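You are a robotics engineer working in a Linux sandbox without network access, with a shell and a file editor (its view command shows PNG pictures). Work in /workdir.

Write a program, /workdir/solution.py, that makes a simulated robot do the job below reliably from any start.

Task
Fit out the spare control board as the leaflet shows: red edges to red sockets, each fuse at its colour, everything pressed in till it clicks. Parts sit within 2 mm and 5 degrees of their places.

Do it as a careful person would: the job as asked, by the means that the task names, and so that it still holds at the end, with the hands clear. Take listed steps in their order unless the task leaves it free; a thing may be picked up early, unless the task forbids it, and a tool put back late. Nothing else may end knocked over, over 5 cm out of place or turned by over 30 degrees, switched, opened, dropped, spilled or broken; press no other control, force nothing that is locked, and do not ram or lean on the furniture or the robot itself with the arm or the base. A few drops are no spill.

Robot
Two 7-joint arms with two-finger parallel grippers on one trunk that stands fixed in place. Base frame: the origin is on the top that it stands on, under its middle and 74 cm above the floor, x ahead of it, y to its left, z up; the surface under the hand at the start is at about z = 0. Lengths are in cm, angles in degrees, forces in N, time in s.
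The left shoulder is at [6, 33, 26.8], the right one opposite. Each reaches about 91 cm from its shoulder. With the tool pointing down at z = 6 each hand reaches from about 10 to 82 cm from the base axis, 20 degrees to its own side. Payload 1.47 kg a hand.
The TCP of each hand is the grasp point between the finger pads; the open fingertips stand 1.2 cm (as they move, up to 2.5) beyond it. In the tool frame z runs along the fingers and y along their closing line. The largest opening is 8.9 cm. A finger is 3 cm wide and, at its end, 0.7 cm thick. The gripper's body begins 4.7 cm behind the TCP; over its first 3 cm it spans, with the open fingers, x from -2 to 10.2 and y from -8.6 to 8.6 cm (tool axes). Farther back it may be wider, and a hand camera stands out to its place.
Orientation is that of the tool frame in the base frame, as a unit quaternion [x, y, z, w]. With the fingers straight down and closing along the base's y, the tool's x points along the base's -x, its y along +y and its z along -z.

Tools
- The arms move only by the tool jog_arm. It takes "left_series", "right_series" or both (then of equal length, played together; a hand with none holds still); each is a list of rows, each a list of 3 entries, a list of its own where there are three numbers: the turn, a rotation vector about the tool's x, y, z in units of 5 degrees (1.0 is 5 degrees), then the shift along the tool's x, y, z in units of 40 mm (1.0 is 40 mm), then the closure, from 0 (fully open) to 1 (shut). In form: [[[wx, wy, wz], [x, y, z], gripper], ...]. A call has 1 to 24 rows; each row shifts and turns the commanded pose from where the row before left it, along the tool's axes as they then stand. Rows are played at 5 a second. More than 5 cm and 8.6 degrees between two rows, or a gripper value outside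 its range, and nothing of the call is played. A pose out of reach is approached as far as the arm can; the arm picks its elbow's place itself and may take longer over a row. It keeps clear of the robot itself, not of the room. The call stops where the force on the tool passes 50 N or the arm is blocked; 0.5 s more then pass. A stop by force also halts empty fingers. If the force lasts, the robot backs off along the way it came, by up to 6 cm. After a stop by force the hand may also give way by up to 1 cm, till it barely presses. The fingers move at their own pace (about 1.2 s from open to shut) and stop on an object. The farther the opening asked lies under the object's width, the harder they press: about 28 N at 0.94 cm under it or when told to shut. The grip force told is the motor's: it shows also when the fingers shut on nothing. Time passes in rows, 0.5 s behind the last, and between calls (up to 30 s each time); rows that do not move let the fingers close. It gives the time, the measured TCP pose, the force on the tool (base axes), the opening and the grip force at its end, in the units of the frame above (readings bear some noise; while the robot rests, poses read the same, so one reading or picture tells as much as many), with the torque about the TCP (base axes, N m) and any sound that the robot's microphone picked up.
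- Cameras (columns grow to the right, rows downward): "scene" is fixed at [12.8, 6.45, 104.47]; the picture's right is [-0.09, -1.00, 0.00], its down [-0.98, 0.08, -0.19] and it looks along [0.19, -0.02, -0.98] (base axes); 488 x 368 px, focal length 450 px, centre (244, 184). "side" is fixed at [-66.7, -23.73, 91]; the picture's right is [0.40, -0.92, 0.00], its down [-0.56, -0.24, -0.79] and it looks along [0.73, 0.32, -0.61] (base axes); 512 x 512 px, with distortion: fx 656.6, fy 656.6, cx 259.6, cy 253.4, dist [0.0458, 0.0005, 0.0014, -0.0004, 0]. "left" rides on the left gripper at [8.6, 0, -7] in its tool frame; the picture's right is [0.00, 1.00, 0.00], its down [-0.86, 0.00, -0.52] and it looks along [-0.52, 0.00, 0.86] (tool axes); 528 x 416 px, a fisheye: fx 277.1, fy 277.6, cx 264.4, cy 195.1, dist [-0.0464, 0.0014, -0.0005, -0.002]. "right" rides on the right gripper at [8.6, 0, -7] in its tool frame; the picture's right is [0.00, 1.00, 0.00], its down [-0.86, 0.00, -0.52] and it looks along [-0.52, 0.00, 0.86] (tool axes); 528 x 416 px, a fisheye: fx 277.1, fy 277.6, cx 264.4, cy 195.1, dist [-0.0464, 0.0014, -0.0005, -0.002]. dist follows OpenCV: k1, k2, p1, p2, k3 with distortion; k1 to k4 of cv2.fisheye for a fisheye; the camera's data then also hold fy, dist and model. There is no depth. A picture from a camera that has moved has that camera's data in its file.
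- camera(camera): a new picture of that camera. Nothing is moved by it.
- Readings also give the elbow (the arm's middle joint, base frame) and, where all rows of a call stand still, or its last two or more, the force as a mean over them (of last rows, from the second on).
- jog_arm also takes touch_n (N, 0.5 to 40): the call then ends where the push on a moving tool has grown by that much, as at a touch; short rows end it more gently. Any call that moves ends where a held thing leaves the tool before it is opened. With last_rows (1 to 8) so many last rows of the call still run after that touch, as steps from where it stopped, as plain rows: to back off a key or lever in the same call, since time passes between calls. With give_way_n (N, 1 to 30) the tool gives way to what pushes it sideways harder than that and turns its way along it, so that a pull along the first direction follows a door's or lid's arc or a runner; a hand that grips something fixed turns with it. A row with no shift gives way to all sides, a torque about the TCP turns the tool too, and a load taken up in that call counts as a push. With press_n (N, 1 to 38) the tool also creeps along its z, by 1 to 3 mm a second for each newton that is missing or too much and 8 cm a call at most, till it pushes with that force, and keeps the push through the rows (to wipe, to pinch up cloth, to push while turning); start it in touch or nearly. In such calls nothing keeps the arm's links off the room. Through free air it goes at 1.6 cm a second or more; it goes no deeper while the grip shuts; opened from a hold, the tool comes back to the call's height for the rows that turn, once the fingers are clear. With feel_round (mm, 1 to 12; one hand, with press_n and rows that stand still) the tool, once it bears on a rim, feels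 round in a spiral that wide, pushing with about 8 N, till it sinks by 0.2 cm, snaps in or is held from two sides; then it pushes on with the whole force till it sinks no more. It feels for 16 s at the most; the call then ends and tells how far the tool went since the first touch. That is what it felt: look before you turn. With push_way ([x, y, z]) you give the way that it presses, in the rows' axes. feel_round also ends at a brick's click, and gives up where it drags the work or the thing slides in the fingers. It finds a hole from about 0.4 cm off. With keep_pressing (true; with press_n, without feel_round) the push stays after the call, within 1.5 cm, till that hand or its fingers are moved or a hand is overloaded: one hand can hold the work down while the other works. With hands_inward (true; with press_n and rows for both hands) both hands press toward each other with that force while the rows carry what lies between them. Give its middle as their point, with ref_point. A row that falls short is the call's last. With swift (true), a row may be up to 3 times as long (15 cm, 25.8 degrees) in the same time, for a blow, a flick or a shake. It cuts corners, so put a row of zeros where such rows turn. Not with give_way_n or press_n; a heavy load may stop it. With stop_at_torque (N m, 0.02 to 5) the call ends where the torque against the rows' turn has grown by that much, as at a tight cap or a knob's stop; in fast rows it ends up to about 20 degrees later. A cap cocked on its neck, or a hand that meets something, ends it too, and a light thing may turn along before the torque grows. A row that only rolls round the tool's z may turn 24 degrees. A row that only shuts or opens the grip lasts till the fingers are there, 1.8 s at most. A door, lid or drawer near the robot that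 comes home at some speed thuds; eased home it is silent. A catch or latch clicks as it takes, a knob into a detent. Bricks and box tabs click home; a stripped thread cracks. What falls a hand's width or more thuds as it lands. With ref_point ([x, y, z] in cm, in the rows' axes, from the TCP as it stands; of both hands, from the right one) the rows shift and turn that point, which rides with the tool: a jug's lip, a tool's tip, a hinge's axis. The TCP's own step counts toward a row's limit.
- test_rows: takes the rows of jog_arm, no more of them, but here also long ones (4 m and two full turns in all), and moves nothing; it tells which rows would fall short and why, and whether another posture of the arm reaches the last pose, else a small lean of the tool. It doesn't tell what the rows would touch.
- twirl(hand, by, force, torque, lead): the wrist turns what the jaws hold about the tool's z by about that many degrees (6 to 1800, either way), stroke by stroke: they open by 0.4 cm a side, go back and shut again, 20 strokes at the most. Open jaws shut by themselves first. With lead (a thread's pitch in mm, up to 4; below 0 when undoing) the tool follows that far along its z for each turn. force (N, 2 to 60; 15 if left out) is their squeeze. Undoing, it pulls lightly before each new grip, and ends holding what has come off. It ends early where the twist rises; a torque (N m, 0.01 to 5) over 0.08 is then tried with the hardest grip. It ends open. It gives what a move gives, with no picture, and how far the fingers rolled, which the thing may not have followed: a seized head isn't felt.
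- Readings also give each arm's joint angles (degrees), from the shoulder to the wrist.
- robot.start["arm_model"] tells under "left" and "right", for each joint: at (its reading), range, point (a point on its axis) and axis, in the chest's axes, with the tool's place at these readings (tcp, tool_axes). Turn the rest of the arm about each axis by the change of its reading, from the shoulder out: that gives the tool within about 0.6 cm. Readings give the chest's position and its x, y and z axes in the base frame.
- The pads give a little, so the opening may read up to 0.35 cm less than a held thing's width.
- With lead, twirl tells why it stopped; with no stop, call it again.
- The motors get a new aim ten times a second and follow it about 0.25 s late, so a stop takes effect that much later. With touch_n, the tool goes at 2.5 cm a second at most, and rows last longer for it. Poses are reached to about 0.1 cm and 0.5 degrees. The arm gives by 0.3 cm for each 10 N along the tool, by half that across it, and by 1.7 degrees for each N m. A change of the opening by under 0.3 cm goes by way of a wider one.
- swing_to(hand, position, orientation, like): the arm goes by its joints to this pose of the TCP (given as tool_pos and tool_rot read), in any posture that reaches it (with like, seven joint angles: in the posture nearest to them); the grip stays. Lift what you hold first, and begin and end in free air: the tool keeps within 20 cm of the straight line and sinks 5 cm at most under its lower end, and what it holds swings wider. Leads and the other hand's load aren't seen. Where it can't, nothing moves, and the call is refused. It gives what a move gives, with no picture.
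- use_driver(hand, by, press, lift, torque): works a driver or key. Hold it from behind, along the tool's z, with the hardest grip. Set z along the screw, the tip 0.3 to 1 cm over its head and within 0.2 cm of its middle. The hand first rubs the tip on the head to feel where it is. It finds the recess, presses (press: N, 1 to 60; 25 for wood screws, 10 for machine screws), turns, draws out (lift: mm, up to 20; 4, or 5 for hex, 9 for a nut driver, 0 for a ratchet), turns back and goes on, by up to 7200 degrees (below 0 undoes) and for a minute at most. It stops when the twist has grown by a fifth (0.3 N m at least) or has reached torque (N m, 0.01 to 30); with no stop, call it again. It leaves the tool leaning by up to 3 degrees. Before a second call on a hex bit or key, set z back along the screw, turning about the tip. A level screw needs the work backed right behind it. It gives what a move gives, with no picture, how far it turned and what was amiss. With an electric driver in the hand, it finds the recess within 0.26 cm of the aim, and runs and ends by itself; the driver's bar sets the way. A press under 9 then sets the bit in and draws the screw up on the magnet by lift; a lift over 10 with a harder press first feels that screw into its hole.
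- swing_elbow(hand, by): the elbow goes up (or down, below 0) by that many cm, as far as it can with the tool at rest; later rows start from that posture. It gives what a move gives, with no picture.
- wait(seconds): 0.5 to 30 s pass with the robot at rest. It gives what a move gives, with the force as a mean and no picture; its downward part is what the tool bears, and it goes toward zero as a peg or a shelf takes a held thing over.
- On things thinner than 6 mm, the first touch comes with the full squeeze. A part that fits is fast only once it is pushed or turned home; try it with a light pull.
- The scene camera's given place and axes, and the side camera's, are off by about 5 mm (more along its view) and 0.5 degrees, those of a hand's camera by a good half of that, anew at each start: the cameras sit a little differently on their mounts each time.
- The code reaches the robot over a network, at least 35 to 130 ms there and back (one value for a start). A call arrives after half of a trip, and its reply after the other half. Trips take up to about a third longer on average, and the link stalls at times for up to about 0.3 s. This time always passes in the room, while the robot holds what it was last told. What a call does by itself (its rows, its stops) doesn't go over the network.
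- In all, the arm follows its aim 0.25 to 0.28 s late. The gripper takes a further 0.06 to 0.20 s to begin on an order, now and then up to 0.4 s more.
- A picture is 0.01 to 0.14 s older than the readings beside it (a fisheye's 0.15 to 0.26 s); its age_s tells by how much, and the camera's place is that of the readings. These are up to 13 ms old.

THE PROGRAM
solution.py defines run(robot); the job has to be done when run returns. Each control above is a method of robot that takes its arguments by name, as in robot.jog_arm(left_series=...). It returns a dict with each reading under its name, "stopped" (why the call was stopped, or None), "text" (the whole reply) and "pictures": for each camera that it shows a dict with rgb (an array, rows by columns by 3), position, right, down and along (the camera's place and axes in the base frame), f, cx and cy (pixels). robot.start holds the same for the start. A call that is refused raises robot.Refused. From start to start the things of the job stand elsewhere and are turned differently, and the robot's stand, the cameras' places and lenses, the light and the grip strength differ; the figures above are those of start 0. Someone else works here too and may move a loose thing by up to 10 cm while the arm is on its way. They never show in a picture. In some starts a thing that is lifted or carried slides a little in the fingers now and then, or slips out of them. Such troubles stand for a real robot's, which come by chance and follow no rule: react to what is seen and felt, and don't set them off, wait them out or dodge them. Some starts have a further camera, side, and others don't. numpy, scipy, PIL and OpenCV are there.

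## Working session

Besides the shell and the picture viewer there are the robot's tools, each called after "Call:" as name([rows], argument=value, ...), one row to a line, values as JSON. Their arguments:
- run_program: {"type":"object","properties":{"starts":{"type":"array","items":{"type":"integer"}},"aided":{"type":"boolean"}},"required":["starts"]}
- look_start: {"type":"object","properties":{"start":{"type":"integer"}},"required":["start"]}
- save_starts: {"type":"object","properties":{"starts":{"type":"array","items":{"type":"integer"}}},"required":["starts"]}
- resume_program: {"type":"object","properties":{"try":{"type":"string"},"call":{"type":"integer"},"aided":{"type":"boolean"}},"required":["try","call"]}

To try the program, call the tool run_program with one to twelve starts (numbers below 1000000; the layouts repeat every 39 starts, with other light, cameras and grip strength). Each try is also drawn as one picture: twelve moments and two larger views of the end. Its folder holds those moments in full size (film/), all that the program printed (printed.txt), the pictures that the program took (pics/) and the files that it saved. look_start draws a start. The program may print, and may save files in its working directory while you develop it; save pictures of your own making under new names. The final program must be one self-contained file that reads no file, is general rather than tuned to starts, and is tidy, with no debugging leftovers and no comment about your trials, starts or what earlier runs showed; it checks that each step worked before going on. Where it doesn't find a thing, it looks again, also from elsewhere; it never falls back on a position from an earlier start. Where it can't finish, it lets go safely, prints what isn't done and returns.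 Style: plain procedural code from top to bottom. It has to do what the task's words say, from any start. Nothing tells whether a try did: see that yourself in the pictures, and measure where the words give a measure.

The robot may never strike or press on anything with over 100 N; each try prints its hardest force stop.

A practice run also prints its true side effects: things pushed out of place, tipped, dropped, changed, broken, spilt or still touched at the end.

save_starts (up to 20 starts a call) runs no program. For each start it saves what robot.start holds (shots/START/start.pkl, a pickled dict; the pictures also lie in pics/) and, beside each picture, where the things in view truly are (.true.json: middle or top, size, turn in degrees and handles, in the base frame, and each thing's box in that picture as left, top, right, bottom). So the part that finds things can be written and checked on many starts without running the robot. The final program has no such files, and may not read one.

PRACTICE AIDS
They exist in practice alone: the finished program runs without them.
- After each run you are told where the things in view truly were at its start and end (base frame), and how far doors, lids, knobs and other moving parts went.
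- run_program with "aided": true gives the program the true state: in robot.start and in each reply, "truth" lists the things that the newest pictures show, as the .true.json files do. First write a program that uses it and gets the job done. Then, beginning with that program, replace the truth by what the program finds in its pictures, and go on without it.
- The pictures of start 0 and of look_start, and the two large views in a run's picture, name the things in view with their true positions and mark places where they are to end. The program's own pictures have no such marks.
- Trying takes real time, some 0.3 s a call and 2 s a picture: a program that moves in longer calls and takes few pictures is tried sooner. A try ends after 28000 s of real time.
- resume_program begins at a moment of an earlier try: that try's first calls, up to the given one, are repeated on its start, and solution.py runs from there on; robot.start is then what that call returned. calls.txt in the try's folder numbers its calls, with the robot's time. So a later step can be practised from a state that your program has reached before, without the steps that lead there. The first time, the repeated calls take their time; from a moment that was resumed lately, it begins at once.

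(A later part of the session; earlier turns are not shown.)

```bash
cd /workdir && cat src/plan.py
```

```text
# ---------------------------------------------------------------- planning a move: grasp, hand and where to

HOVER, MEETING_GAP = 5.5, 13


def note_obstacles():
    """Lists, as boxes, all the low things that the arms must keep off."""
    things = scenery()
    if "map" in state:
        layers = state["map"]["layers"]
        for layer, half, height in ((layers[..., 0], 1.0, 2.2), (hue_layer(layers, "fan bridge"), 2.5, 4.0)):
            stray = make_model([block("grey", 0, 0, 2 * half, 2 * half, -0.7, height - 0.7)])
            things += [(stray, frame(None, point)) for point in map_peaks(layer, 0.6, 0.35)[0][:25]]
    state["low boxes"] = [(T @ frame(None, middle_of(model)), np.subtract(*model["bounds"][::-1]) / 2) for model, T in things]


def place_among(kind, pose, things, grow=0.0):
    return pose, solids_near([BENCH] + things, apply(pose, middle_of(MODELS[kind])), min(radius_of(kind), 3.5) + 4.5, grow)


def raised(tool, height):
    """The tool pose this much higher, along the steepest way that keeps the fingers beside what they grip."""
    return shifted(tool, height * unit(UP - tool[2, 1] * tool[:3, 1]))


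def arm_options(hand, tools, width):
    """For each tool pose, what it costs the arm to come down to it, and its postures."""
    other, knuckles = state["parking"][other_hand(hand)], [[0, side * (width / 2 + 1.5), -3.5, 2.0] for side in (-1, 1)]
    postures, costs = zip(*find_postures(hand, tools, knuckles, other, 0.4, 10))
    costs = np.array([0.35 * min(each, default=np.inf) for each in costs])
    good = np.flatnonzero(costs < np.inf)
    if len(good):
        above, reached = solve_postures(hand, [raised(tools[i], HOVER) for i in good], [postures[i][0] for i in good])
        gaps = clearances(hand, above, [[0, side * (width / 2 + 0.4), 0.8, 2.2] for side in (-1, 1)], other).min(1)
        costs[good] += np.where(reached & (gaps > -0.3), np.maximum(1 - gaps, 0), np.inf)
    return costs, postures


def with_hands(grasps, poses):
    """The better of those grasps, each with a hand, that an arm can make with the part in all these poses; best first."""
    moves = []
    for first in range(0, len(grasps), 24):
        if any(move["cost"] < grasps[first]["cost"] + 1.5 * len(poses) for move in moves):
            break
        for hand in HANDS:
            options = [dict(grasp, hand=hand, postures=[]) for grasp in grasps[first:first + 24]]
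            for pose in poses:
                if options:
                    costs, postures = arm_options(hand, [pose @ option["tool"] for option in options], options[0]["width"])
                    options = [dict(option, cost=option["cost"] + cost, postures=option["postures"] + [found])
                               for option, cost, found in zip(options, costs, postures) if cost < np.inf]
            moves += options
    for move in moves:
        move["cost"] += 0.25 * (move["hand"] != state["active"]) + state["random"].uniform(0, 0.01 + 0.5 * state["setbacks"])
    return sorted(moves, key=lambda move: move["cost"])


def seat_poses(kind, place):
    seat = state["board"] @ frame(None, place)
    return [seat, seat @ HALF_TURN] if kind in EITHER_WAY_ROUND else [seat]


def plan_fitting(part, place):
    """The best way to take the part straight to its seat, or None."""
    kind, others, moves = part["kind"], scenery([part]), []
    start = place_among(kind, part["pose"], others, 0.08)
    for seat in seat_poses(kind, place):
        grasps = find_grasps(kind, [start, place_among(kind, seat, others)], pressing=True)
        moves += [dict(move, goal=seat, fitting=True) for move in with_hands(grasps, [part["pose"], seat])]
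    return min(moves, key=lambda move: move["cost"], default=None)


def drawn_back(tool, distance):
    return tool @ frame(None, [0, 0, -distance])


def hands_apart(first, second):
    """Least gap between the bodies of two hands at these tool poses."""
    others = np.c_[apply(second, HAND_BALLS[:, :3]), HAND_BALLS[:, 3]]
    return ball_gap(apply(first, HAND_BALLS[:, :3])[None], HAND_BALLS[:, 3], others)[0]


def arms_apart(hand, joints, other):
    """Least gap between the two arms in these postures, but for that between their hands."""
    arm = state["arms"][hand]
    gaps = np.linalg.norm(arm_balls(hand, joints)[0][:, None] - arm_balls(other_hand(hand), other)[0], axis=-1)
    in_hand = arm["links"] == 6
    return (gaps - arm["radii"][:, None] - arm["radii"])[~(in_hand[:, None] & in_hand)].min()


def plan_meeting(give, take):
    """Where, low over the bench, both hands can hold the part: its cost, the part's pose and the arms' postures."""
    random, count = state["random"], 3000
    poses = np.tile(np.eye(4), (count, 1, 1))
    poses[:, :3, :3] = Rotation.from_quat(random.normal(size=(count, 4))).as_matrix()
    spots = random.uniform([-36, -22, 6], [36, 10, 20], (count, 3))
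    poses[:, :3, 3] = apply(state["board"], spots)
    own = spots[:, 2] / 8 + 1.5 * (np.abs(spots[:, :2]) < (12, 9)).all(1)
    costs = own.copy()
    for move in (give, take):
        along = poses[:, :3, :3] @ move["tool"][:3, 2]
        wrists = poses[:, :3, 3] - 20 * along
        reach = np.linalg.norm(wrists - state["arms"][move["hand"]]["points"][0], axis=1)
        costs += 1.5 * along[:, 2] + ((reach - 40) / 20) ** 2 + np.maximum(9 - wrists[:, 2], 0)
    chosen = np.argsort(costs)[:40]
    poses, own = poses[chosen], own[chosen]
    fingers = [[0, 0, 1.5, 3.5]]
    giving, taking = (find_postures(move["hand"], poses @ move["tool"], fingers, None, 1.5, 8) for move in (give, take))
    best = (np.inf, None, None)
    for pose, cost, (first, first_costs), (second, second_costs) in zip(poses, own, giving, taking):
        if len(first) and len(second):
            room = arms_apart(give["hand"], first[0], second[0])
            cost += 0.5 * (first_costs[0] + second_costs[0]) + np.maximum(8 - room, 0) / 2
            if room > 3 and cost < best[0]:
                before, reached = solve_postures(take["hand"], drawn_back(pose @ take["tool"], MEETING_GAP), second[0])
                margin = joint_margin(take["hand"], np.vstack([before, second[:1]])).min()
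                if reached[0] and margin > 10 and clearances(take["hand"], before, fingers, first[0]).min() > 0:
                    best = (cost, pose, (first[:1], before))
    return best


def plan_handing(part, place):
    """The best way to pick the part up with one hand and fit it with the other, or None."""
    kind, others, takers = part["kind"], scenery([part]), []
    if kind not in WAISTS:
        return None
    start = place_among(kind, part["pose"], others, 0.08)
    givers = with_hands(find_grasps(kind, [start], (-20, WAISTS[kind])), [part["pose"]])
    for seat in seat_poses(kind, place):
        grasps = find_grasps(kind, [place_among(kind, seat, others)], (WAISTS[kind] - 0.13, 20), True)
        takers += [dict(move, goal=seat, fitting=True) for move in with_hands(grasps[:10], [seat]) or with_hands(grasps, [seat])]
    pairs = sorted(((give["cost"] + take["cost"], give, take) for give in givers for take in takers
                    if give["hand"] != take["hand"]), key=lambda pair: pair[0])
    moves = []
    for cost, give, take in pairs[:60]:
        room = hands_apart(give["tool"], take["tool"])
        if room > 1.5 and len(moves) < 3:
            more, meeting, postures = plan_meeting(give, take)
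            moves.append(dict(give, cost=cost + 0.4 * more + max(0, 3 - room), taker=take, meeting=meeting, meeting_postures=postures))
    return min((move for move in moves if move["cost"] < np.inf), key=lambda move: move["cost"], default=None)


def resting_pose(kind, up):
    model, rot = MODELS[kind], tilting(np.array(up, float), UP)
    return frame(rot, -rot @ middle_of(model) * [1, 1, 0] - (bounding_corners(model) @ rot[2]).min() * UP)


def free_spots(part, count):
    """Frames on bare bench, turned at random, with room for the part and the fingers; and what each costs."""
    chart = state["map"]
    points = chart["points"][::3, ::3] * [1, 1, 0]
    bare = chart["inside"] & (chart["weight"] > 0.15) & (blur(chart["layers"][..., 0].copy(), 1) < 0.25)
    room = cv2.distanceTransform(np.pad(bare, 1).astype(np.uint8), cv2.DIST_L2, 5)[1:-1:3, 1:-1:3] * CELL
    for model, T in scenery([part]):
        lo, hi = model["bounds"]
        room = np.minimum(room, box_distance(points, [(T @ frame(None, (lo + hi) / 2), (hi - lo) / 2)]))
    room -= radius_of(part["kind"])
    costs = np.maximum(5 - room, 0) / 3 + sum(np.linalg.norm(points - T[:3, 3], axis=-1) for T in (part["pose"], state["board"])) / 80
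    well_inside = (np.abs(apply(inverse(state["board"]), points)[..., :2] - [0, -4]) < (42, 22)).all(-1)
    points, costs = points[well_inside], (costs + 20 * (room < 2.2))[well_inside]
    chosen = np.argsort(costs + state["random"].exponential(2.5, len(costs)))[:count]
    return np.array([frame(turn("z", 137.5 * i), points[k]) for i, k in enumerate(chosen)]), costs[chosen]


def best_at_spots(moves, poses):
    """For each of the part's poses, the cheapest of a few of these moves, its cost and its postures there."""
    few = [move for hand in HANDS for move in [move for move in moves if move["hand"] == hand][:2]]
    options = [arm_options(move["hand"], poses @ move["tool"], move["width"]) for move in few]
    table = np.array([move["cost"] + costs for move, (costs, _) in zip(few, options)])
    return table.min(0), [(few[k], options[k][1][i]) for i, k in enumerate(table.argmin(0))]


def next_moves(kind, rest, place, others):
    """The moves with which a part that rests like this could go on toward its seat, and what that way costs besides."""
    fitting = [move for seat in seat_poses(kind, place)
               for move in with_hands(find_grasps(kind, [rest, place_among(kind, seat, others)], pressing=True), [seat])]
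    ways = [(fitting, 0), (with_hands(find_grasps(kind, [rest, place_among(kind, resting_pose(kind, UP), [])])[:1], []), 6)]
    if kind in WAISTS:
        ways.append((with_hands(find_grasps(kind, [rest], (-20, WAISTS[kind]))[:1], []), 4))
    ways = [(sorted(moves, key=lambda move: move["cost"]), extra) for moves, extra in ways if moves]
    return min(ways, key=lambda way: way[0][0]["cost"] + way[1], default=([], 0))


def plan_setting_down(part, place):
    """The best way to lay the part on a free spot so that it is easier to fit from there, or None."""
    kind, others, moves = part["kind"], scenery([part]), []
    start = place_among(kind, part["pose"], others, 0.08)
    spots, spot_costs = free_spots(part, 48)
    flat, on_end = [(0, 1, 0), (0, -1, 0)], [(1, 0, 0), (-1, 0, 0)]
    for ups in [flat] if kind in FUSES.values() else [[UP], flat + on_end, [-UP]]:
        for up in ups:
            rest = place_among(kind, resting_pose(kind, up), [])
            first = with_hands(find_grasps(kind, [start, rest]), [part["pose"]])
            second, extra = next_moves(kind, rest, place, others) if first else ([], 0)
            if second:
                costs, chosen = best_at_spots(first, spots @ rest[0])
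                costs = costs + spot_costs + best_at_spots(second, spots @ rest[0])[0] + extra
                move, postures = chosen[costs.argmin()]
                if costs.min() < np.inf:
                    moves.append(dict(move, cost=costs.min(), goal=spots[costs.argmin()] @ rest[0], fitting=False,
                                      postures=move["postures"] + [postures]))
        if moves:
            break
    return min(moves, key=lambda move: move["cost"], default=None)


def plan_move(part, place):
    """What to move next, and how: the part itself, or else a loose neighbour that is in its way."""
    note_obstacles()
    best = None
    for planner, extra, good_enough in ((plan_fitting, 0, 4), (plan_handing, 1, 10), (plan_setting_down, 2, 0)):
        move = planner(part, place)
        if move is not None and (best is None or move["cost"] + extra < best["cost"]):
            best = dict(move, cost=move["cost"] + extra)
        if best is not None and best["cost"] < good_enough:
            break
    if best is None or (state["setbacks"] > 2 and state["random"].uniform() < 0.5):
        for other in loose_parts():
            things = [(MODELS[other["kind"]], other["pose"])]
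            near = any(len(solids_near(things, at, radius_of(part["kind"]) + 1.5)[0]) for at in (centre_of(part), apply(state["board"], place)))
            move = plan_setting_down(other, PLACES[other["kind"]]) if near and other is not part else None
            if move is not None:
                return other, move
    return part, best
```

```bash
cd /workdir && cat src/finding.py
```

```text
# ---------------------------------------------------------------- looking round

TILT_COSTS = {"above": {-31: 0, -15: 0.7, 0: 2}, "close": {15: 0, 0: 0.4, 28: 0.8, -20: 1.2}, "board": {0: 0, 15: 1, -15: 1}}


def sight_cost(cameras, target):
    """Low for camera places from which nothing known stands before the target."""
    ways = cameras - target
    lengths = np.linalg.norm(ways, axis=1)[:, None, None]
    points = target + ways[:, None] / lengths * (2.5 + (lengths - 2.5) * np.linspace(0, 1, 14)[:, None] ** 1.5)
    fixed = np.vstack([TRUNK_BALLS] + [state["arms"][hand]["column"] for hand in HANDS])
    tall = np.minimum(box_distance(points, state["walls"]).min(1), ball_gap(points, np.zeros(14), fixed))
    return 8 * (tall < 0.3) + 1.5 * (box_distance(points, state["low boxes"]).min(1) < 0)


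def view_of(target, distance, manner, earlier=(), hands=HANDS, spread=45):
    """A picture of the target, from a side that the earlier views have not had; None if no hand gets near."""
    off_axis = np.radians({"above": 31, "close": 22, "board": 15}[manner])
    azimuths = np.arange(0, 360, 30) + state["random"].uniform(0, 30)
    turns = [turn("z", azimuth) @ POINT_DOWN @ turn("y", -tilt) for tilt in TILT_COSTS[manner] for azimuth in azimuths]
    lens = state["camera_in_tool"]["left"][:3, 3]
    for reach in (distance, distance + 8, distance + 18):
        local = lens + reach * np.array([-np.sin(off_axis), 0, np.cos(off_axis)])
        poses = np.array([frame(rot, target - rot @ local) for rot in turns])
        cameras = poses[:, :3, :3] @ lens + poses[:, :3, 3]
        penalties = np.repeat(list(TILT_COSTS[manner].values()), len(azimuths)) + sight_cost(cameras, target)
        for view in earlier:
            alike = np.clip((cameras - target) @ unit(view["camera"][:3, 3] - target) / reach, -1, 1)
            penalties += np.maximum(0, spread - np.degrees(np.arccos(alike))) / 3
        options = []
        for hand in sorted(hands, key=lambda hand: hand != state["active"]):
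            if not options or options[0][0] > 4.5:
                found = find_postures(hand, poses, [[0, 0, 0.8, 2.6]], state["parking"][other_hand(hand)], 1.2, 7)
                for T, (postures, costs), penalty in zip(poses, found, penalties):
                    way = np.abs((postures - joints_of(hand)) * [1, 1, 1, 1, 0.7, 0.7, 0.4]).max(1) / 60
                    totals = 0.6 * costs + way + penalty + 1.0 * (hand != state["active"])
                    options += [(totals.min(), hand, T, postures[np.argsort(totals)])] if len(totals) and penalty < 8 else []
                options.sort(key=lambda option: option[0])
        for _, hand, T, postures in options[:3]:
            take_up(hand)
            if state["closure"][hand] < 1:
                set_gap(hand, 0)
            if travel(hand, T, postures):
                return look(hand)
    return None


def note_room(views):
    """Finds the leaflet anew, and lists it with the walls that stand round the bench."""
    board, leaflet = state["board"], find_leaflet(views)
    state["leaflet"] = leaflet
    state["walls"] = [(board @ frame(None, [0, 92, 0]), np.array([300, 50, 300])),
                      (board @ frame(None, [-111, 0, 0]), np.array([50, 300, 300])),
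                      (board @ frame(None, [95, 32, 13]), np.array([28, 12, 14])),
                      (leaflet @ PANEL @ frame(None, [0, 16.2, -0.2]), np.array([21, 16.3, 0.5])),
                      (leaflet @ frame(None, [0, 5, 6.7]), np.array([21, 5, 6.6]))]


def first_look():
    """Finds the board and the leaflet, with the hands high and their cameras turned this way and that."""
    views = [make_view(name, picture) for name, picture in state["readings"]["pictures"].items()]
    for hand in HANDS:
        state["closure"][hand] = 1.0
    wrist = frame(None, [0, 0, -17])
    raised = {hand: shifted(T, max(0, 30 - T[2, 3]) * UP) for hand, T in state["tool"].items()}
    for pitch, roll in ((35, 0), (10, 25), (10, -25), (-20, 0)):
        for hand in HANDS:
            jog(hand, raised[hand] @ wrist @ frame(turn("x", roll) @ turn("y", pitch)) @ inverse(wrist), step=3)
            views.append(look(hand))
        state["board"] = find_board(views)
        if state["board"] is not None:
            note_room(views)
            return views
    return None


def board_views(hand):
    """Close pictures of the board from three sides, each of which improves what is known of the camera's mount."""
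    views = []
    for _ in range(3):
        view = view_of(apply(state["board"], [0, 0, 1.5]), 15, "board", views, [hand], 30)
        if view is not None:
            sight_board(view, [(ROUGH, 5), (MEDIUM, 4), (FINE, 5)])
            calibrate()
            views.append(view)
    return views


def recalibrate(close, views):
    """Fits the board anew in its close views, now that the mounts are nearly known; the fingertips help."""
    for hand in HANDS:
        sight_fingertips(hand, views)
    for _ in range(3):
        state["sightings"] = {hand: [] for hand in HANDS}
        for view in close:
            sight_board(view, [(MEDIUM, 3), (FINE, 6)])
        calibrate()
    trace("calibrated", state["fingertips"], state["mount"])


def survey(views, first_time=False):
    """Looks over the whole bench, finds the holders and maps what else lies there."""
    close = []
    for hand, places in zip(HANDS, ([(-27, -12), (-27, 10), (0, 10)], [(0, -14), (27, -12), (27, 10)])):
        if first_time:
            close += board_views(hand)
        views += filter(None, [view_of(apply(state["board"], [x, y, 0]), 30, "above") for x, y in places])
    views = [view for view in views if view["name"] in HANDS] + close
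    if first_time:
        recalibrate(close, views)
        for view in views:
            view["camera"] = view["nominal"] @ state["mount"][view["name"]]
        note_room(views)
    state["holders"], state["tried"] = find_holders(views), []
    clear_map()
    update_map(views)
    note_obstacles()


def glance(at):
    """Maps the surroundings of a place anew."""
    update_map(list(filter(None, [view_of(at * [1, 1, 0], 30, "above")])))
    note_obstacles()


def settled(kind, T):
    """The pose levelled, where it is nearly so, and set on what it lies on."""
    model = MODELS[kind]
    middle = apply(T, middle_of(model))
    rot = T[:3, :3] @ tilting(unit(T[2, :3] * (np.abs(T[2, :3]) > 0.075)), T[2, :3])
    poses = np.array([frame(rot, middle - rot @ middle_of(model) + rise * UP) for rise in np.arange(-0.34, 0.35, 0.02)])
    ground = solids_near([BENCH] + scenery(state["parts"]), middle, radius_of(kind) + 4)
    free = separation(poses, model, ground).min(1, initial=9) > -0.015
    return poses[free.argmax() or len(poses) // 2]


def refit(part, views, spread):
    """Fits a part that lies still to new views, and tells whether it is there."""
    kind, T, screens = part["kind"], part["pose"], scenery([part])
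    for levels in ([(ROUGH, 3), (MEDIUM, 3)], [(FINE, 4)]):
        T = settled(kind, T)
        T = fit(MODELS[kind], T, views, levels, (T, 30 * firmness_of([spread, spread, 0.04], [2, 2, 40 * spread])), screens)[0]
    verdict = judge(kind, T, views, screens)
    trace("refit", part, (T, verdict))
    if verdict["good"]:
        part["pose"] = T
    return verdict["good"]


def loose_parts():
    return [part for part in state["parts"] if not part["seated"]]


def forget(part):
    state["parts"] = [other for other in state["parts"] if other is not part]


def lose(part, at):
    """Notes that a part is not where it was thought to be, and where to look for it first."""
    forget(part)
    state["hints"].append(np.array(at))
    state["tried"] = [place for place in state["tried"] if np.linalg.norm(place - at) > 15]


def still_wanted(kind):
    return COUNTS[kind] - sum(part["kind"] == kind and part["seated"] for part in state["parts"])


def identify(views, near):
    """The part that best explains the strange thing near this point, or None."""
    steps = np.arange(-2, 2.1, 0.1)
    points = grid(near[0] + steps, near[1] + steps, near[2:])[:, :, 0]
    areas = np.mean([[sampled(view, layer * view["judged"], points).sum() / 100 for layer in cv2.split(view["strange"])]
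                     for view in views], 0)
    best, most = None, 0
    for kind in KEY_COLOURS:
        own, known = hue_layer(areas, kind), sum(part["kind"] == kind for part in state["parts"])
        wanted = still_wanted(kind) and (known < COUNTS[kind] or own > 0.3 * areas[0])
        coloured = own > 0.25 * min(1.0, 0.3 * areas[0]) + 0.4 * areas[1:].max()
        plain = (kind in DRIVERS or kind == "radio module") and areas[1:].max() < 0.35 * areas[0]
        if wanted and (coloured or plain) and areas[0] > 0.5 * min(radius_of(kind), 3) ** 2:
            T = recognise(views, near, kind)
            verdict = judge(kind, T, views, scenery())
            trace("identify", (kind, near, areas), (T, verdict))
            part = {"kind": kind, "pose": T, "seated": False}
            apart_from_known = all(np.linalg.norm(centre_of(part) - centre_of(other)) > 1 for other in state["parts"])
            in_the_open = not len(solids_near(scenery(), centre_of(part), 0.01)[0])
            clear = verdict["good"] and verdict["fine"] > 0.35 and verdict["hue"] > 0.35
            if clear and apart_from_known and in_the_open and verdict["gain"] > max(most, 60 * radius_of(kind) ** 2):
                best, most = part, verdict["gain"]
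    return best


def close_views(at, size):
    """Pictures from two sides of a thing of this radius."""
    views = []
    for _ in range(2):
        views += filter(None, [view_of(at, 13 + 1.6 * size, "close", views)])
    return views


def inspect(at, size):
    """Looks closely at a place, and brings what is known of the things there up to date."""
    state["tried"].append(at)
    views = close_views(at, size)
    if len(views) < 2:
        return
    for holder in state["holders"]:
        if np.abs(apply(inverse(holder["pose"]), at)[:2] / (11, 8)).max() < 1:
            T, share = fit_flat(MODELS[holder["kind"]], holder["pose"], views, scenery([holder]))
            holder["pose"] = T if share > 0.15 else holder["pose"]
    for part in loose_parts():
        if np.linalg.norm((centre_of(part) - at)[:2]) < 4 and not refit(part, views, 0.2):
            forget(part)
    update_map(views)
    done = []
    for _ in range(4):
        peaks = [peak for peak in map_peaks(state["map"]["layers"][..., 0], 0.5, 0.15)[0]
                 if np.linalg.norm((peak - at)[:2]) < 3.5 + size and all(np.linalg.norm(peak - other) > 1.5 for other in done)]
        if not peaks:
            break
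        peak = min(peaks, key=lambda peak: np.linalg.norm(peak - at))
        part = identify(views, peak)
        if part is None or np.linalg.norm(centre_of(part) - peak) < radius_of(part["kind"]):
            done.append(peak)
        if part is not None:
            same = [other for other in loose_parts() if other["kind"] == part["kind"]]
            if len(same) >= still_wanted(part["kind"]):
                forget(same[0])
            state["parts"].append(part)
            refit(part, views, 0.1)
            update_map(views)
    for part in loose_parts():
        part["inspected"] = part.get("inspected") or np.linalg.norm((centre_of(part) - at)[:2]) < 1 + 1.2 * size
    note_obstacles()


def likeliest_place(kind):
    """Where on the map a part of this kind most likely lies, and how likely."""
    layers, sigma = state["map"]["layers"], 0.45 * radius_of(kind)
    own = hue_layer(layers, kind)
    layer = 0.6 * layers[..., 0] + own - 0.5 * layers[..., 1:].max(-1) if kind == "radio module" else own + 0.1 * layers[..., 0]
    places, heights = map_peaks(layer, sigma, 0.02)
    for place in state["tried"]:
        heights = heights * np.where(np.linalg.norm((places - place)[:, :2], axis=1) < 2.5, 0.15, 1)
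    return (places[heights.argmax()], heights.max()) if len(places) else (None, 0)


def least_seen_place():
    chart = state["map"]
    local = apply(inverse(state["board"]), chart["points"])
    unseen = chart["inside"] * np.exp(-chart["weight"] / 0.15) * (np.abs(local[..., :2]) < (44, 26)).all(-1)
    unseen = blur(unseen, 3 / CELL) * state["random"].uniform(0.5, 1, unseen.shape)
    return chart["points"].reshape(-1, 3)[unseen.argmax()]


def check_board():
    """Inspects whatever unknown thing lies on the board."""
    for _ in range(3):
        peaks = [peak for peak in map_peaks(state["map"]["layers"][..., 0], 0.5, 0.4)[0]
                 if (np.abs(apply(inverse(state["board"]), peak)[:2]) < (10, 7)).all()
                 and all(np.linalg.norm((peak - place)[:2]) > 1.5 for place in state["tried"])]
        if peaks:
            inspect(peaks[0], 1.5)


def find_part(kind):
    """A loose part of this kind, seen from close by; None if it is nowhere to be found."""
    while state["hints"]:
        glance(state["hints"].pop())
        check_board()
    for attempt in range(1, 30):
        known = [part for part in loose_parts() if part["kind"] == kind]
        part = min(known, key=lambda part: apart(part["pose"], state["board"])[0], default=None)
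        place, likelihood = likeliest_place(kind)
        if part is not None and part.get("inspected"):
            return part
        if part is not None:
            part["inspected"] = True
            inspect(centre_of(part), radius_of(kind))
        elif attempt % 10 == 0:
            survey([])
        elif place is None or (likelihood < 0.1 and attempt % 2):
            glance(least_seen_place())
        else:
            inspect(place, radius_of(kind))
    return None
```

```bash
cd /workdir && cat src/job.py src/dev.py
```

```text
# ---------------------------------------------------------------- taking, fitting and laying down parts

ATTEMPTS = 20
# Where to try in turn to get the pins in: how far along the hand camera's view, and how far across it.
SEARCH = [(0, 0), (0.15, 0), (-0.15, 0), (0, 0.14), (0, -0.14)]


def hover(hand, tool, postures):
    """Brings the tool to a stand above this pose, in a posture from which it can go straight down to it."""
    take_up(hand)
    goal = raised(tool, HOVER)
    above, reached = solve_postures(hand, goal, postures)
    above = above[reached][:4]
    return travel(hand, goal, above[np.argsort(np.abs(above - joints_of(hand)).max(1) / 100 + np.arange(len(above)) / 2)])


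def back_off(hand, height=5.0):
    jog(hand, raised(state["tool"][hand], height), step=1.5, touch_n=15)


def holds(hand, move):
    return -0.4 < state["readings"][hand + "_finger_gap"] - move["width"] < 0.3


def let_go(hand, move, part, tight=False):
    """Opens the fingers a little and lifts them clear."""
    part["pose"] = state["tool"][hand] @ part["in_hand"]
    set_gap(hand, opening_for(move["width"], tight))
    state["held"][hand] = None
    state["parts"].append(part)
    back_off(hand)


def note_held(part, move, sure_way):
    """Notes how the part lies in the shut fingers; sure_way is the direction along which its place is best known."""
    tool, gripped = state["tool"][move["hand"]], move["centre"]
    in_hand = inverse(tool) @ part["pose"]
    rot = tilting(in_hand[:3, move["axis"]], [0, np.sign(in_hand[1, move["axis"]]), 0]) @ in_hand[:3, :3]
    part["in_hand"] = frame(rot, apply(in_hand, gripped) * [1, 0, 1] - rot @ gripped)
    part["sure way"] = sure_way @ tool[:3, :3]
    state["held"][move["hand"]] = part


def pick(part, move):
    """Takes the part and lifts it; tells whether it is in the hand."""
    hand = move["hand"]
    if not hover(hand, part["pose"] @ move["tool"], move["postures"][0]):
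        return False
    set_gap(hand, opening_for(move["width"]))
    for height, spread in ((4.0, 0.25), (1.0, 0.08)):
        stopped = creep(hand, raised(part["pose"] @ move["tool"], height))["stopped"]
        if stopped or not refit(part, [look(hand)], spread):
            back_off(hand, HOVER - height)
            lose(part, centre_of(part))
            return False
    goal = part["pose"] @ move["tool"]
    creep(hand, raised(goal, 0.5), raised(goal, min(0, move["bite"] - 0.3)), step=0.25, touch_n=5)
    trace("at grasp", hand, goal)
    if apart(state["tool"][hand], goal)[0] < 0.4:
        set_gap(hand, 0)
    if not holds(hand, move):
        set_gap(hand, opening_for(move["width"]))
        back_off(hand)
        lose(part, centre_of(part))
        return False
    note_held(part, move, UP)
    forget(part)
    note_obstacles()
    back_off(hand)
    return True


def hand_over(part, give):
    """Passes the held part to the other hand; tells whether that one now holds it."""
    take, model = give["taker"], MODELS[part["kind"]]
    first, second = give["hand"], take["hand"]
    if not travel(first, give["meeting"] @ give["tool"], give["meeting_postures"][0]) or not holds(first, give):
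        return False
    views = [look(first)]
    if not measure_held(part, views[0]):
        return False
    tool = state["tool"][first]
    part["pose"] = tool @ part["in_hand"]
    set_gap(second, take["width"] + 1.0)
    before = drawn_back(part["pose"] @ take["tool"], MEETING_GAP)
    if not travel(second, before, solve_postures(second, before, give["meeting_postures"][1])[0]):
        return False
    for distance in (3.0, 1.0):
        if creep(second, drawn_back(part["pose"] @ take["tool"], distance), touch_n=4)["stopped"]:
            break
        views = [views[0], look(second)]
        anchor = (part["pose"], 30 * in_axes(firmness_of([0.15, 0.04, 0.15], [1, 6, 1]), tool))
        part["pose"] = fit(model, part["pose"], views, [(MEDIUM, 3), (FINE, 4)], anchor, views[0]["fingers"])[0]
        trace("meeting", part, (difference(part["pose"], anchor[0]), judge(part["kind"], part["pose"], views[1:], views[0]["fingers"])))
    else:
        goal = part["pose"] @ take["tool"]
        creep(second, goal, step=0.25, touch_n=3)
        trace("at grasp", second, goal)
        if apart(state["tool"][second], goal)[0] < 0.25 and holds(first, give):
            set_gap(second, 0)
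    taken = holds(second, take)
    if taken:
        note_held(part, take, tool[:3, 1])
        state["held"][first] = None
    set_gap(*((first, opening_for(give["width"])) if taken else (second, opening_for(take["width"]))))
    jog(second, before, step=2, touch_n=10)
    take_up(second if taken else first)
    return taken


def measure_held(part, view):
    """Finds in the hand's own view where the part sits in the fingers; tells whether it is as it should be."""
    kind = part["kind"]
    model, tool, screens = MODELS[kind], view["tool"], scenery()
    known = tool @ part["in_hand"]
    loose = 30 * in_axes(firmness_of([0.4, 0.06, 0.4], [1.5, 12, 1.5]), tool)
    T = fit(model, known, [view], [(ROUGH, 4), (MEDIUM, 4)], (known, loose), screens, 20)[0]
    ray = unit(apply(T, middle_of(model)) - view["camera"][:3, 3])
    slid = np.linalg.norm(np.cross(ray, apply(T, middle_of(model)) - apply(known, middle_of(model))))
    way = tool[:3, :3] @ part["sure way"]
    loose[:3, :3] += 30 * np.outer(way, way) / (0.04 + max(0, slid - 0.1)) ** 2
    T = fit(model, T, [view], [(MEDIUM, 2), (FINE, 5)], (known, loose), screens)[0]
    verdict = judge(kind, T, [view], screens)
    trace("held", part, (inverse(tool) @ T, slid, verdict))
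    hardly_visible = view["gap"] < 0.8
    if hardly_visible:
        recognised = verdict["share"] > 0.5 and slid > 0.25
    else:
        recognised = verdict["share"] > 0.3 and (kind not in DRIVERS or verdict["hue"] > 0.25)
        recognised |= verdict["share"] > 0.1 and verdict["hue"] > 0.8 and slid < 0.2
    if recognised:
        part["in_hand"] = inverse(tool) @ T
    return recognised or hardly_visible


def aim_at_seat(part, move):
    """The tool pose that puts the held part in its seat, as the hand's camera shows the two; None if the part is lost."""
    view = look(move["hand"])
    if not holds(move["hand"], move) or not measure_held(part, view):
        return None
    screens = scenery()[1:] + [(MODELS[part["kind"]], view["tool"] @ part["in_hand"])]
    anchor = (state["board"], 50 * firmness_of([0.08, 0.08, 0.04], 0.15))
    board = fit(MODELS["board"], state["board"], [view], [(MEDIUM, 2), (FINE, 3)], anchor, screens)[0]
    goal = board @ inverse(state["board"]) @ move["goal"] @ inverse(part["in_hand"])
    trace("over seat", move["hand"], (goal, board))
    return goal


def height_over(hand, goal):
    return state["tool"][hand][2, 3] - goal[2, 3]


def push_in(hand, goal, entry, force, spiral):
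    """Lowers the pins into the socket and presses; where they bear on its rim, they feel for the holes."""
    above = shifted(goal, (entry + 0.15) * UP)
    for _ in range(3):
        creep(hand, above)
        if np.linalg.norm(difference(state["tool"][hand], above)[:2]) < 0.07:
            break
    trace("at grasp", hand, goal)
    state["clicked"] = False
    creep(hand, shifted(goal, -0.1 * UP), step=0.1, touch_n=5)
    trace("pushed", hand, goal)
    if not state["clicked"]:
        feeling = {"feel_round": spiral} if height_over(hand, goal) > 0.2 else {}
        jog(hand, rest=5, press_n=force, push_way=(-state["tool"][hand][2, :3]).tolist(), **feeling)
        trace("pushed", hand, goal)


def pull_out(hand, goal, height):
    """Draws the held part straight up to this height over its seat."""
    for _ in range(4):
        if height_over(hand, goal) < height - 0.2:
            jog(hand, shifted(state["tool"][hand], (height - height_over(hand, goal)) * UP), step=0.2)


def insert(part, move, rim):
    """Lines the held part up over its seat and pushes it in; tells whether it clicked in its place."""
    hand, entry, in_rows = move["hand"], rim - move["goal"][2, 3], part["kind"] in ON_PIN_ROWS
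    creep(hand, shifted(move["goal"] @ inverse(part["in_hand"]), (entry + 2.2) * UP))
    goal = aim_at_seat(part, move)
    for along, across in SEARCH:
        if goal is not None:
            creep(hand, shifted(goal, (entry + 0.45) * UP))
            goal = aim_at_seat(part, move)
        if goal is None or height_over(hand, goal) > entry + 0.9:
            return False
        sideways = unit(goal[:3, 1] * [1, 1, 0])
        offset = along * np.cross(sideways, UP) + (0.4 if in_rows else 1) * across * sideways
        push_in(hand, shifted(goal, offset), entry, 20 if part["kind"] == "host module" else 15, 1.5 if in_rows else 2)
        beside = in_rows and abs(difference(state["tool"][hand], goal)[:3] @ sideways) > 0.12
        if state["clicked"] and not beside:
            return True
        pull_out(hand, goal, entry + 0.45)
    return False


def set_down(part, move, pose):
    """Lowers the held part to this pose till it touches, and lets go."""
    hand = move["hand"]
    creep(hand, raised(pose @ inverse(part["in_hand"]), 1.5))
    measure_held(part, look(hand))
    goal = pose @ inverse(part["in_hand"])
    creep(hand, raised(goal, 0.5))
    for _ in range(2):
        creep(hand, raised(goal, -0.3), step=0.15, touch_n=3)
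        if height_over(hand, goal) < 0.2:
            break
    let_go(hand, move, part)


def press_home(part):
    """Presses on the part with the shut fingertips; tells whether it clicked."""
    model, state["clicked"] = MODELS[part["kind"]], False
    top = apply(part["pose"], model["bounds"][1] * UP)
    fingers = make_model(finger_boxes(0)[:2] + finger_boxes(0)[3:5])
    tools = np.array([frame(turn("z", heading(part["pose"]) + yaw) @ POINT_DOWN, top + finger_tip(0) * UP) for yaw in range(0, 360, 30)])
    risks = risk_of(separation(tools, fingers, solids_near([BENCH] + scenery([part]), top, 5)))
    grasps = [{"cost": risk, "tool": inverse(part["pose"]) @ tool, "width": 0} for risk, tool in zip(risks, tools)]
    for move in with_hands(grasps, [part["pose"]])[:2]:
        hand, goal = move["hand"], part["pose"] @ move["tool"]
        if hover(hand, goal, move["postures"][0]):
            set_gap(hand, 0)
            jog(hand, shifted(goal, UP), touch_n=6)
            look(hand)
            jog(hand, shifted(goal, 0.3 * UP), shifted(goal, -1.5 * UP), step=0.15, touch_n=20)
            back_off(hand)
            break
    return state["clicked"]


def near_seat(part, seat):
    middle = middle_of(MODELS[part["kind"]])
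    offset = apply(part["pose"], middle) - apply(seat, middle)
    trace("off seat", part, (np.linalg.norm(offset[:2]), offset[2], apart(part["pose"], seat)[1]))
    return np.linalg.norm(offset[:2]) < 0.3 and offset[2] < 0.7 and apart(part["pose"], seat)[1] < 10


def shows_seated(part, seat, views):
    """Whether the views show the part in its seat, the right way round."""
    model, screens = MODELS[part["kind"]], scenery([part])
    anchor = (seat, 30 * firmness_of([0.3, 0.3, 0.06], 8))
    part["pose"] = fit(model, seat, views, [(ROUGH, 3), (MEDIUM, 3), (FINE, 4)], anchor, screens)[0]
    verdict = judge(part["kind"], part["pose"], views, screens)
    trace("seated", part, verdict)
    return verdict["share"] > 0.3 and verdict["lead"] > -0.1 and near_seat(part, seat)


def confirm_seated(part, seat):
    """Looks at a part that has clicked, if need be from elsewhere too, and notes it as fitted if it sits right."""
    part["seated"] = state["clicked"] and (shows_seated(part, seat, [look(state["active"])])
                                           or shows_seated(part, seat, close_views(seat[:3, 3] + UP, radius_of(part["kind"]))))
    if part["seated"]:
        part["pose"] = seat
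    else:
        lose(part, seat[:3, 3])
    return part["seated"]


def put_aside(part, move, pose):
    """Lays the part, if it is still held, on a free spot, the same side up as in this pose."""
    hand = move["hand"]
    jog(hand, rest=4)
    poses = free_spots(part, 24)[0] @ resting_pose(part["kind"], pose[2, :3])
    costs, postures = arm_options(hand, poses @ inverse(part["in_hand"]), move["width"])
    for i in np.argsort(costs)[:3]:
        if holds(hand, move) and hover(hand, poses[i] @ inverse(part["in_hand"]), postures[i]) and holds(hand, move):
            set_down(part, move, poses[i])
            return
    if holds(hand, move):
        jog(hand, shifted(state["tool"][hand], -state["tool"][hand][2, 3] * UP), step=0.4, touch_n=3)
        let_go(hand, move, part)
    state["held"][hand] = None
    lose(part, state["tool"][hand][:3, 3])


def carry(part, move, rim):
    """Takes the part to its seat or to a better spot; tells whether it now sits in its seat."""
    if not pick(part, move):
        return False
    if "taker" in move:
        origin = part["pose"]
        if not hand_over(part, move):
            put_aside(part, move, origin)
            return False
        move = move["taker"]
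    hand, goal = move["hand"], move["goal"]
    if not (holds(hand, move) and hover(hand, goal @ inverse(part["in_hand"]), move["postures"][-1]) and holds(hand, move)):
        put_aside(part, move, goal)
    elif not move["fitting"]:
        set_down(part, move, goal)
    elif insert(part, move, rim):
        let_go(hand, move, part, tight=True)
        return confirm_seated(part, goal)
    else:
        back_off(hand, 4.0)
        put_aside(part, move, goal)
        state["hints"].append(goal[:3, 3])
    return False


def fit_part(kind, place, rim):
    """Finds a part of this kind and fits it in its place; tells whether that worked."""
    for attempt in range(ATTEMPTS):
        state["setbacks"] = max(0, attempt - 1)
        part = find_part(kind)
        if part is None:
            return False
        seats = [seat for seat in seat_poses(kind, place) if apart(seat, part["pose"])[0] < 1 and near_seat(part, seat)]
        if seats and press_home(part):
            if confirm_seated(part, seats[0]):
                return True
            continue
        moved, move = plan_move(part, place)
        trace("plan", moved, move)
        if move is None:
            lose(part, centre_of(part))
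        elif carry(moved, move, rim):
            return True
    return False


def prepare(robot):
    state.clear()
    state.update(robot=robot, readings=dict(robot.start), random=np.random.default_rng(0), clicked=False, setbacks=0,
                 active="left", parts=[], holders=[], hints=[], tried=[], closure={hand: 0.0 for hand in HANDS},
                 held={hand: None for hand in HANDS}, mount={hand: np.eye(4) for hand in HANDS},
                 sightings={hand: [] for hand in HANDS}, fingertips={})
    state["tool"] = {hand: tool_pose(hand) for hand in HANDS}
    state["arms"] = {hand: read_arm_model(hand) for hand in HANDS}
    state["camera_in_tool"] = {hand: inverse(tool_pose(hand)) @ camera_frame(robot.start["pictures"][hand]) for hand in HANDS}


def run(robot):
    prepare(robot)
    views = first_look()
    if views is None:
        print("The board was not found; nothing is fitted.")
        return
    note_obstacles()
    state["parking"] = {hand: choose_parking(hand) for hand in HANDS}
    survey(views, first_time=True)
    del views
    for kind in ("fan bridge", "host module"):
        find_part(kind)
    check_board()
    for number, step in enumerate(STEPS):
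        if not fit_part(*step):
            print("Not fitted:", ", ".join(kind for kind, _, _ in STEPS[number:]))
            break
    else:
        print("All parts are fitted.")
    for hand in HANDS:
        park(hand)
import pickle, copy
np.set_printoptions(precision=2, suppress=True, linewidth=250)
DEV={'n':0,'t0':time.time(),'truth':[],'cpu':0,'where':{}}
def log(*a):
    with open('log.txt','a') as f: print(*a,file=f)
def deg(d): return np.r_[d[:3],np.degrees(d[3:])]
def onb(p): return apply(inverse(state['board']),p) if state.get('board') is not None else np.array(p)
def vs(j): return 'sh %.2f fi %.2f hue %.2f lead %.2f g %d %s'%(j['share'],j['fine'],j['hue'],j['lead'],j['gain'],'GOOD' if j['good'] else 'bad')
def er(kind,T):
    c=apply(T,middle_of(MODELS[kind])); th=[t for t in DEV['truth'] if t['name'].split()[-1]==kind.split()[-1]]
    if th:
        t=min(th,key=lambda t:np.linalg.norm(c-t['centre']))
        if np.linalg.norm(c-t['centre'])<3: return "[err %d,%d,%d tilt %d/%d]"%(*np.round(100*(c-t['centre'])@state['board'][:3,:3]),np.degrees(np.arccos(min(1,T[2,2]))).round(),t['tilt'])
    return ''
def ps(kind,T): return f"{kind} {onb(apply(T,middle_of(MODELS[kind])))} up {T[2,:3]} {er(kind,T)}"
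def trace(name,a,r):
    if name in('ranked',): return
    if name in('swing_to','jog_arm'): DEV['cpu']=time.process_time()
    if name=='refused': log('REFUSED',a,r)
    elif name=='picture':
        DEV['n']+=1
        keep={k:copy.deepcopy(state.get(k)) for k in('board','mount','leaflet','holders','parts','held','camera_in_tool','parking','walls')}
        pickle.dump(dict(pic={k:v for k,v in a.items() if k!='rgb'},cam=r['name'],state=keep,readings={k:v for k,v in state['readings'].items() if k not in('pictures','text','arm_model','truth')}),open(f"v{DEV['n']:03d}.pkl",'wb'))
        log(f"  pic {DEV['n']} {r['name']}")
    elif name in('swing_to','jog_arm'):
        h=a.get('hand') or ('left' if 'left_series' in a else 'right')
        log('    ',name[:3],h[0],'t',r['clock'],onb(r[h+'_tool_pos']),'lean %.0f'%np.degrees(np.arccos(min(1,-tool_pose(h)[2,2]))),'gap',r[h+'_finger_gap'],'F',r[h+'_wrist_force'],('dq %.0f'%np.abs(np.array(r[h+'_joint angles'])-a['like']).max()) if 'like' in a else '',
            ('STOP '+r['stopped'].replace('the force on the tool changed by as much as was asked','touch').split(';')[0][:120]) if r['stopped'] else '',('HEARD '+str(r['heard'])) if r.get('heard') else '','real %.0f'%(time.time()-DEV['t0']))
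    elif name=='board': log('board score %.2f'%a,[round(f[1],2) for f in r])
    elif name=='holder': log('holder score %.2f'%a,[round(f[2],2) for f in r],onb(r[0][1][:3,3]),{h:deg(difference(state['mount'][h],np.eye(4))) for h in HANDS})
    elif name=='calibrated': log('calibrated tips',list(a),{h:deg(difference(r[h],np.eye(4))) for h in HANDS},state['board'][:3,3])
    elif name=='identify': log('  identify at',onb(a[1]),a[2].round(1),ps(a[0],r[0]),vs(r[1]))
    elif name=='refit': log('  refit',ps(a['kind'],r[0]),'moved',deg(difference(r[0],a['pose'])),vs(r[1]))
    elif name=='plan':
        ln=lambda T:round(np.degrees(np.arccos(-T[2,2])))*(1 if T[2,0]>0 else -1); m=r
        ds=lambda m:f"{m['hand']} cost {m['cost']:.2f} grip {int(m['centre'][2]>.95)},{m['axis']} bite {m['bite']:.2f} tip {apply(m['tool'],[0,0,finger_tip(m['width'])])}"
        if m is None: t='None'
        elif 'taker' in m: t=f"HAND {ds(m)} lean {ln(a['pose']@m['tool'])} | {ds(m['taker'])} lean {ln(m['taker']['goal']@m['taker']['tool'])} meet {onb(m['meeting'][:3,3]).round()} {ln(m['meeting']@m['tool'])} {ln(m['meeting']@m['taker']['tool'])}"
        else: t=f"{'FIT' if m['fitting'] else 'down'} {ds(m)} lean {ln(a['pose']@m['tool'])} -> {ln(m['goal']@m['tool'])} to {onb(m['goal'][:3,3])}"
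        log('PLAN',ps(a['kind'],a['pose']),t)
    elif name=='meeting': log('  meeting',ps(a['kind'],a['pose']),'moved',deg(r[0]),vs(r[1]))
    elif name in('at grasp','pushed'): log('  '+name,'tool off',np.kron(np.eye(2),state['board'][:3,:3].T)@deg(difference(state['tool'][a],r)))
    elif name=='over seat': log('  over seat: tool off',np.kron(np.eye(2),state['board'][:3,:3].T)@deg(difference(state['tool'][a],r[0])),'board seen',deg(difference(r[1],state['board'])))
    elif name=='held':
        h=next(h for h in HANDS if state['held'][h] is a); T=state['tool'][h]@r[0]
        log('  held change',deg(difference(r[0],a['in_hand'])),'slid %.2f'%r[1],vs(r[2]),'was',er(a['kind'],state['tool'][h]@a['in_hand']),'now',er(a['kind'],T))
    elif name=='seated': log('SEATED?',ps(a['kind'],a['pose']),vs(r))
    elif name=='off seat': log('  off seat %.2f %.2f %.1f'%r)
    elif name=='travel':
        if r!='there': log('  TRAVEL',a[0],r,'zone' if a[2] else '',joints_of(a[0]).round(),travel_gaps(a[0],joints_of(a[0]),a[2])[0],a[1].round(),travel_gaps(a[0],a[1],a[2])[0])
    else: log(name,a,r)
_run=run
def run(robot):
    pickle.dump({k:v for k,v in robot.start.items() if k!='pictures'},open('start.pkl','wb'))
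    def note(r):
        th=r.get('truth'); th=th['things'] if isinstance(th,dict) else th
        if th is not None:
            DEV['truth']=th
            for t in th:
                if t['name'][-4:] in('flet','lder') and state.get('board') is not None and abs(onb(t['centre'])[0])<55:
                    w=(t['centre'],t['yaw']); o=DEV['where'].setdefault(t['name'],w)
                    if o!=w: log('MOVED',t['name'],o,w); DEV['where'][t['name']]=w
        return r
    class Wrapped:
        start=robot.start; Refused=robot.Refused
        def camera(self,**k): return note(robot.camera(**k))
        def __getattr__(self,n): return getattr(robot,n)
        def swing_to(self,**k):
            h=k['hand']; rec=dict(hand=h,q0=joints_of(h),like=np.array(k['like']),other=joints_of(other_hand(h)),t0=state['readings']['clock'],gap=state['readings'][h+'_finger_gap'],held=state['held'][h] is not None,cpu=time.process_time()-DEV['cpu'])
            try:
                r=robot.swing_to(**k); rec.update(q1=np.array(r[h+'_joint angles']),t1=r['clock'],stopped=r['stopped'],text=r['text'][:200]); return r
            finally:
                with open('swings.pkl','ab') as f: pickle.dump(rec,f)
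    try: _run(Wrapped())
    except Exception:
        import traceback; log(traceback.format_exc()); raise
```

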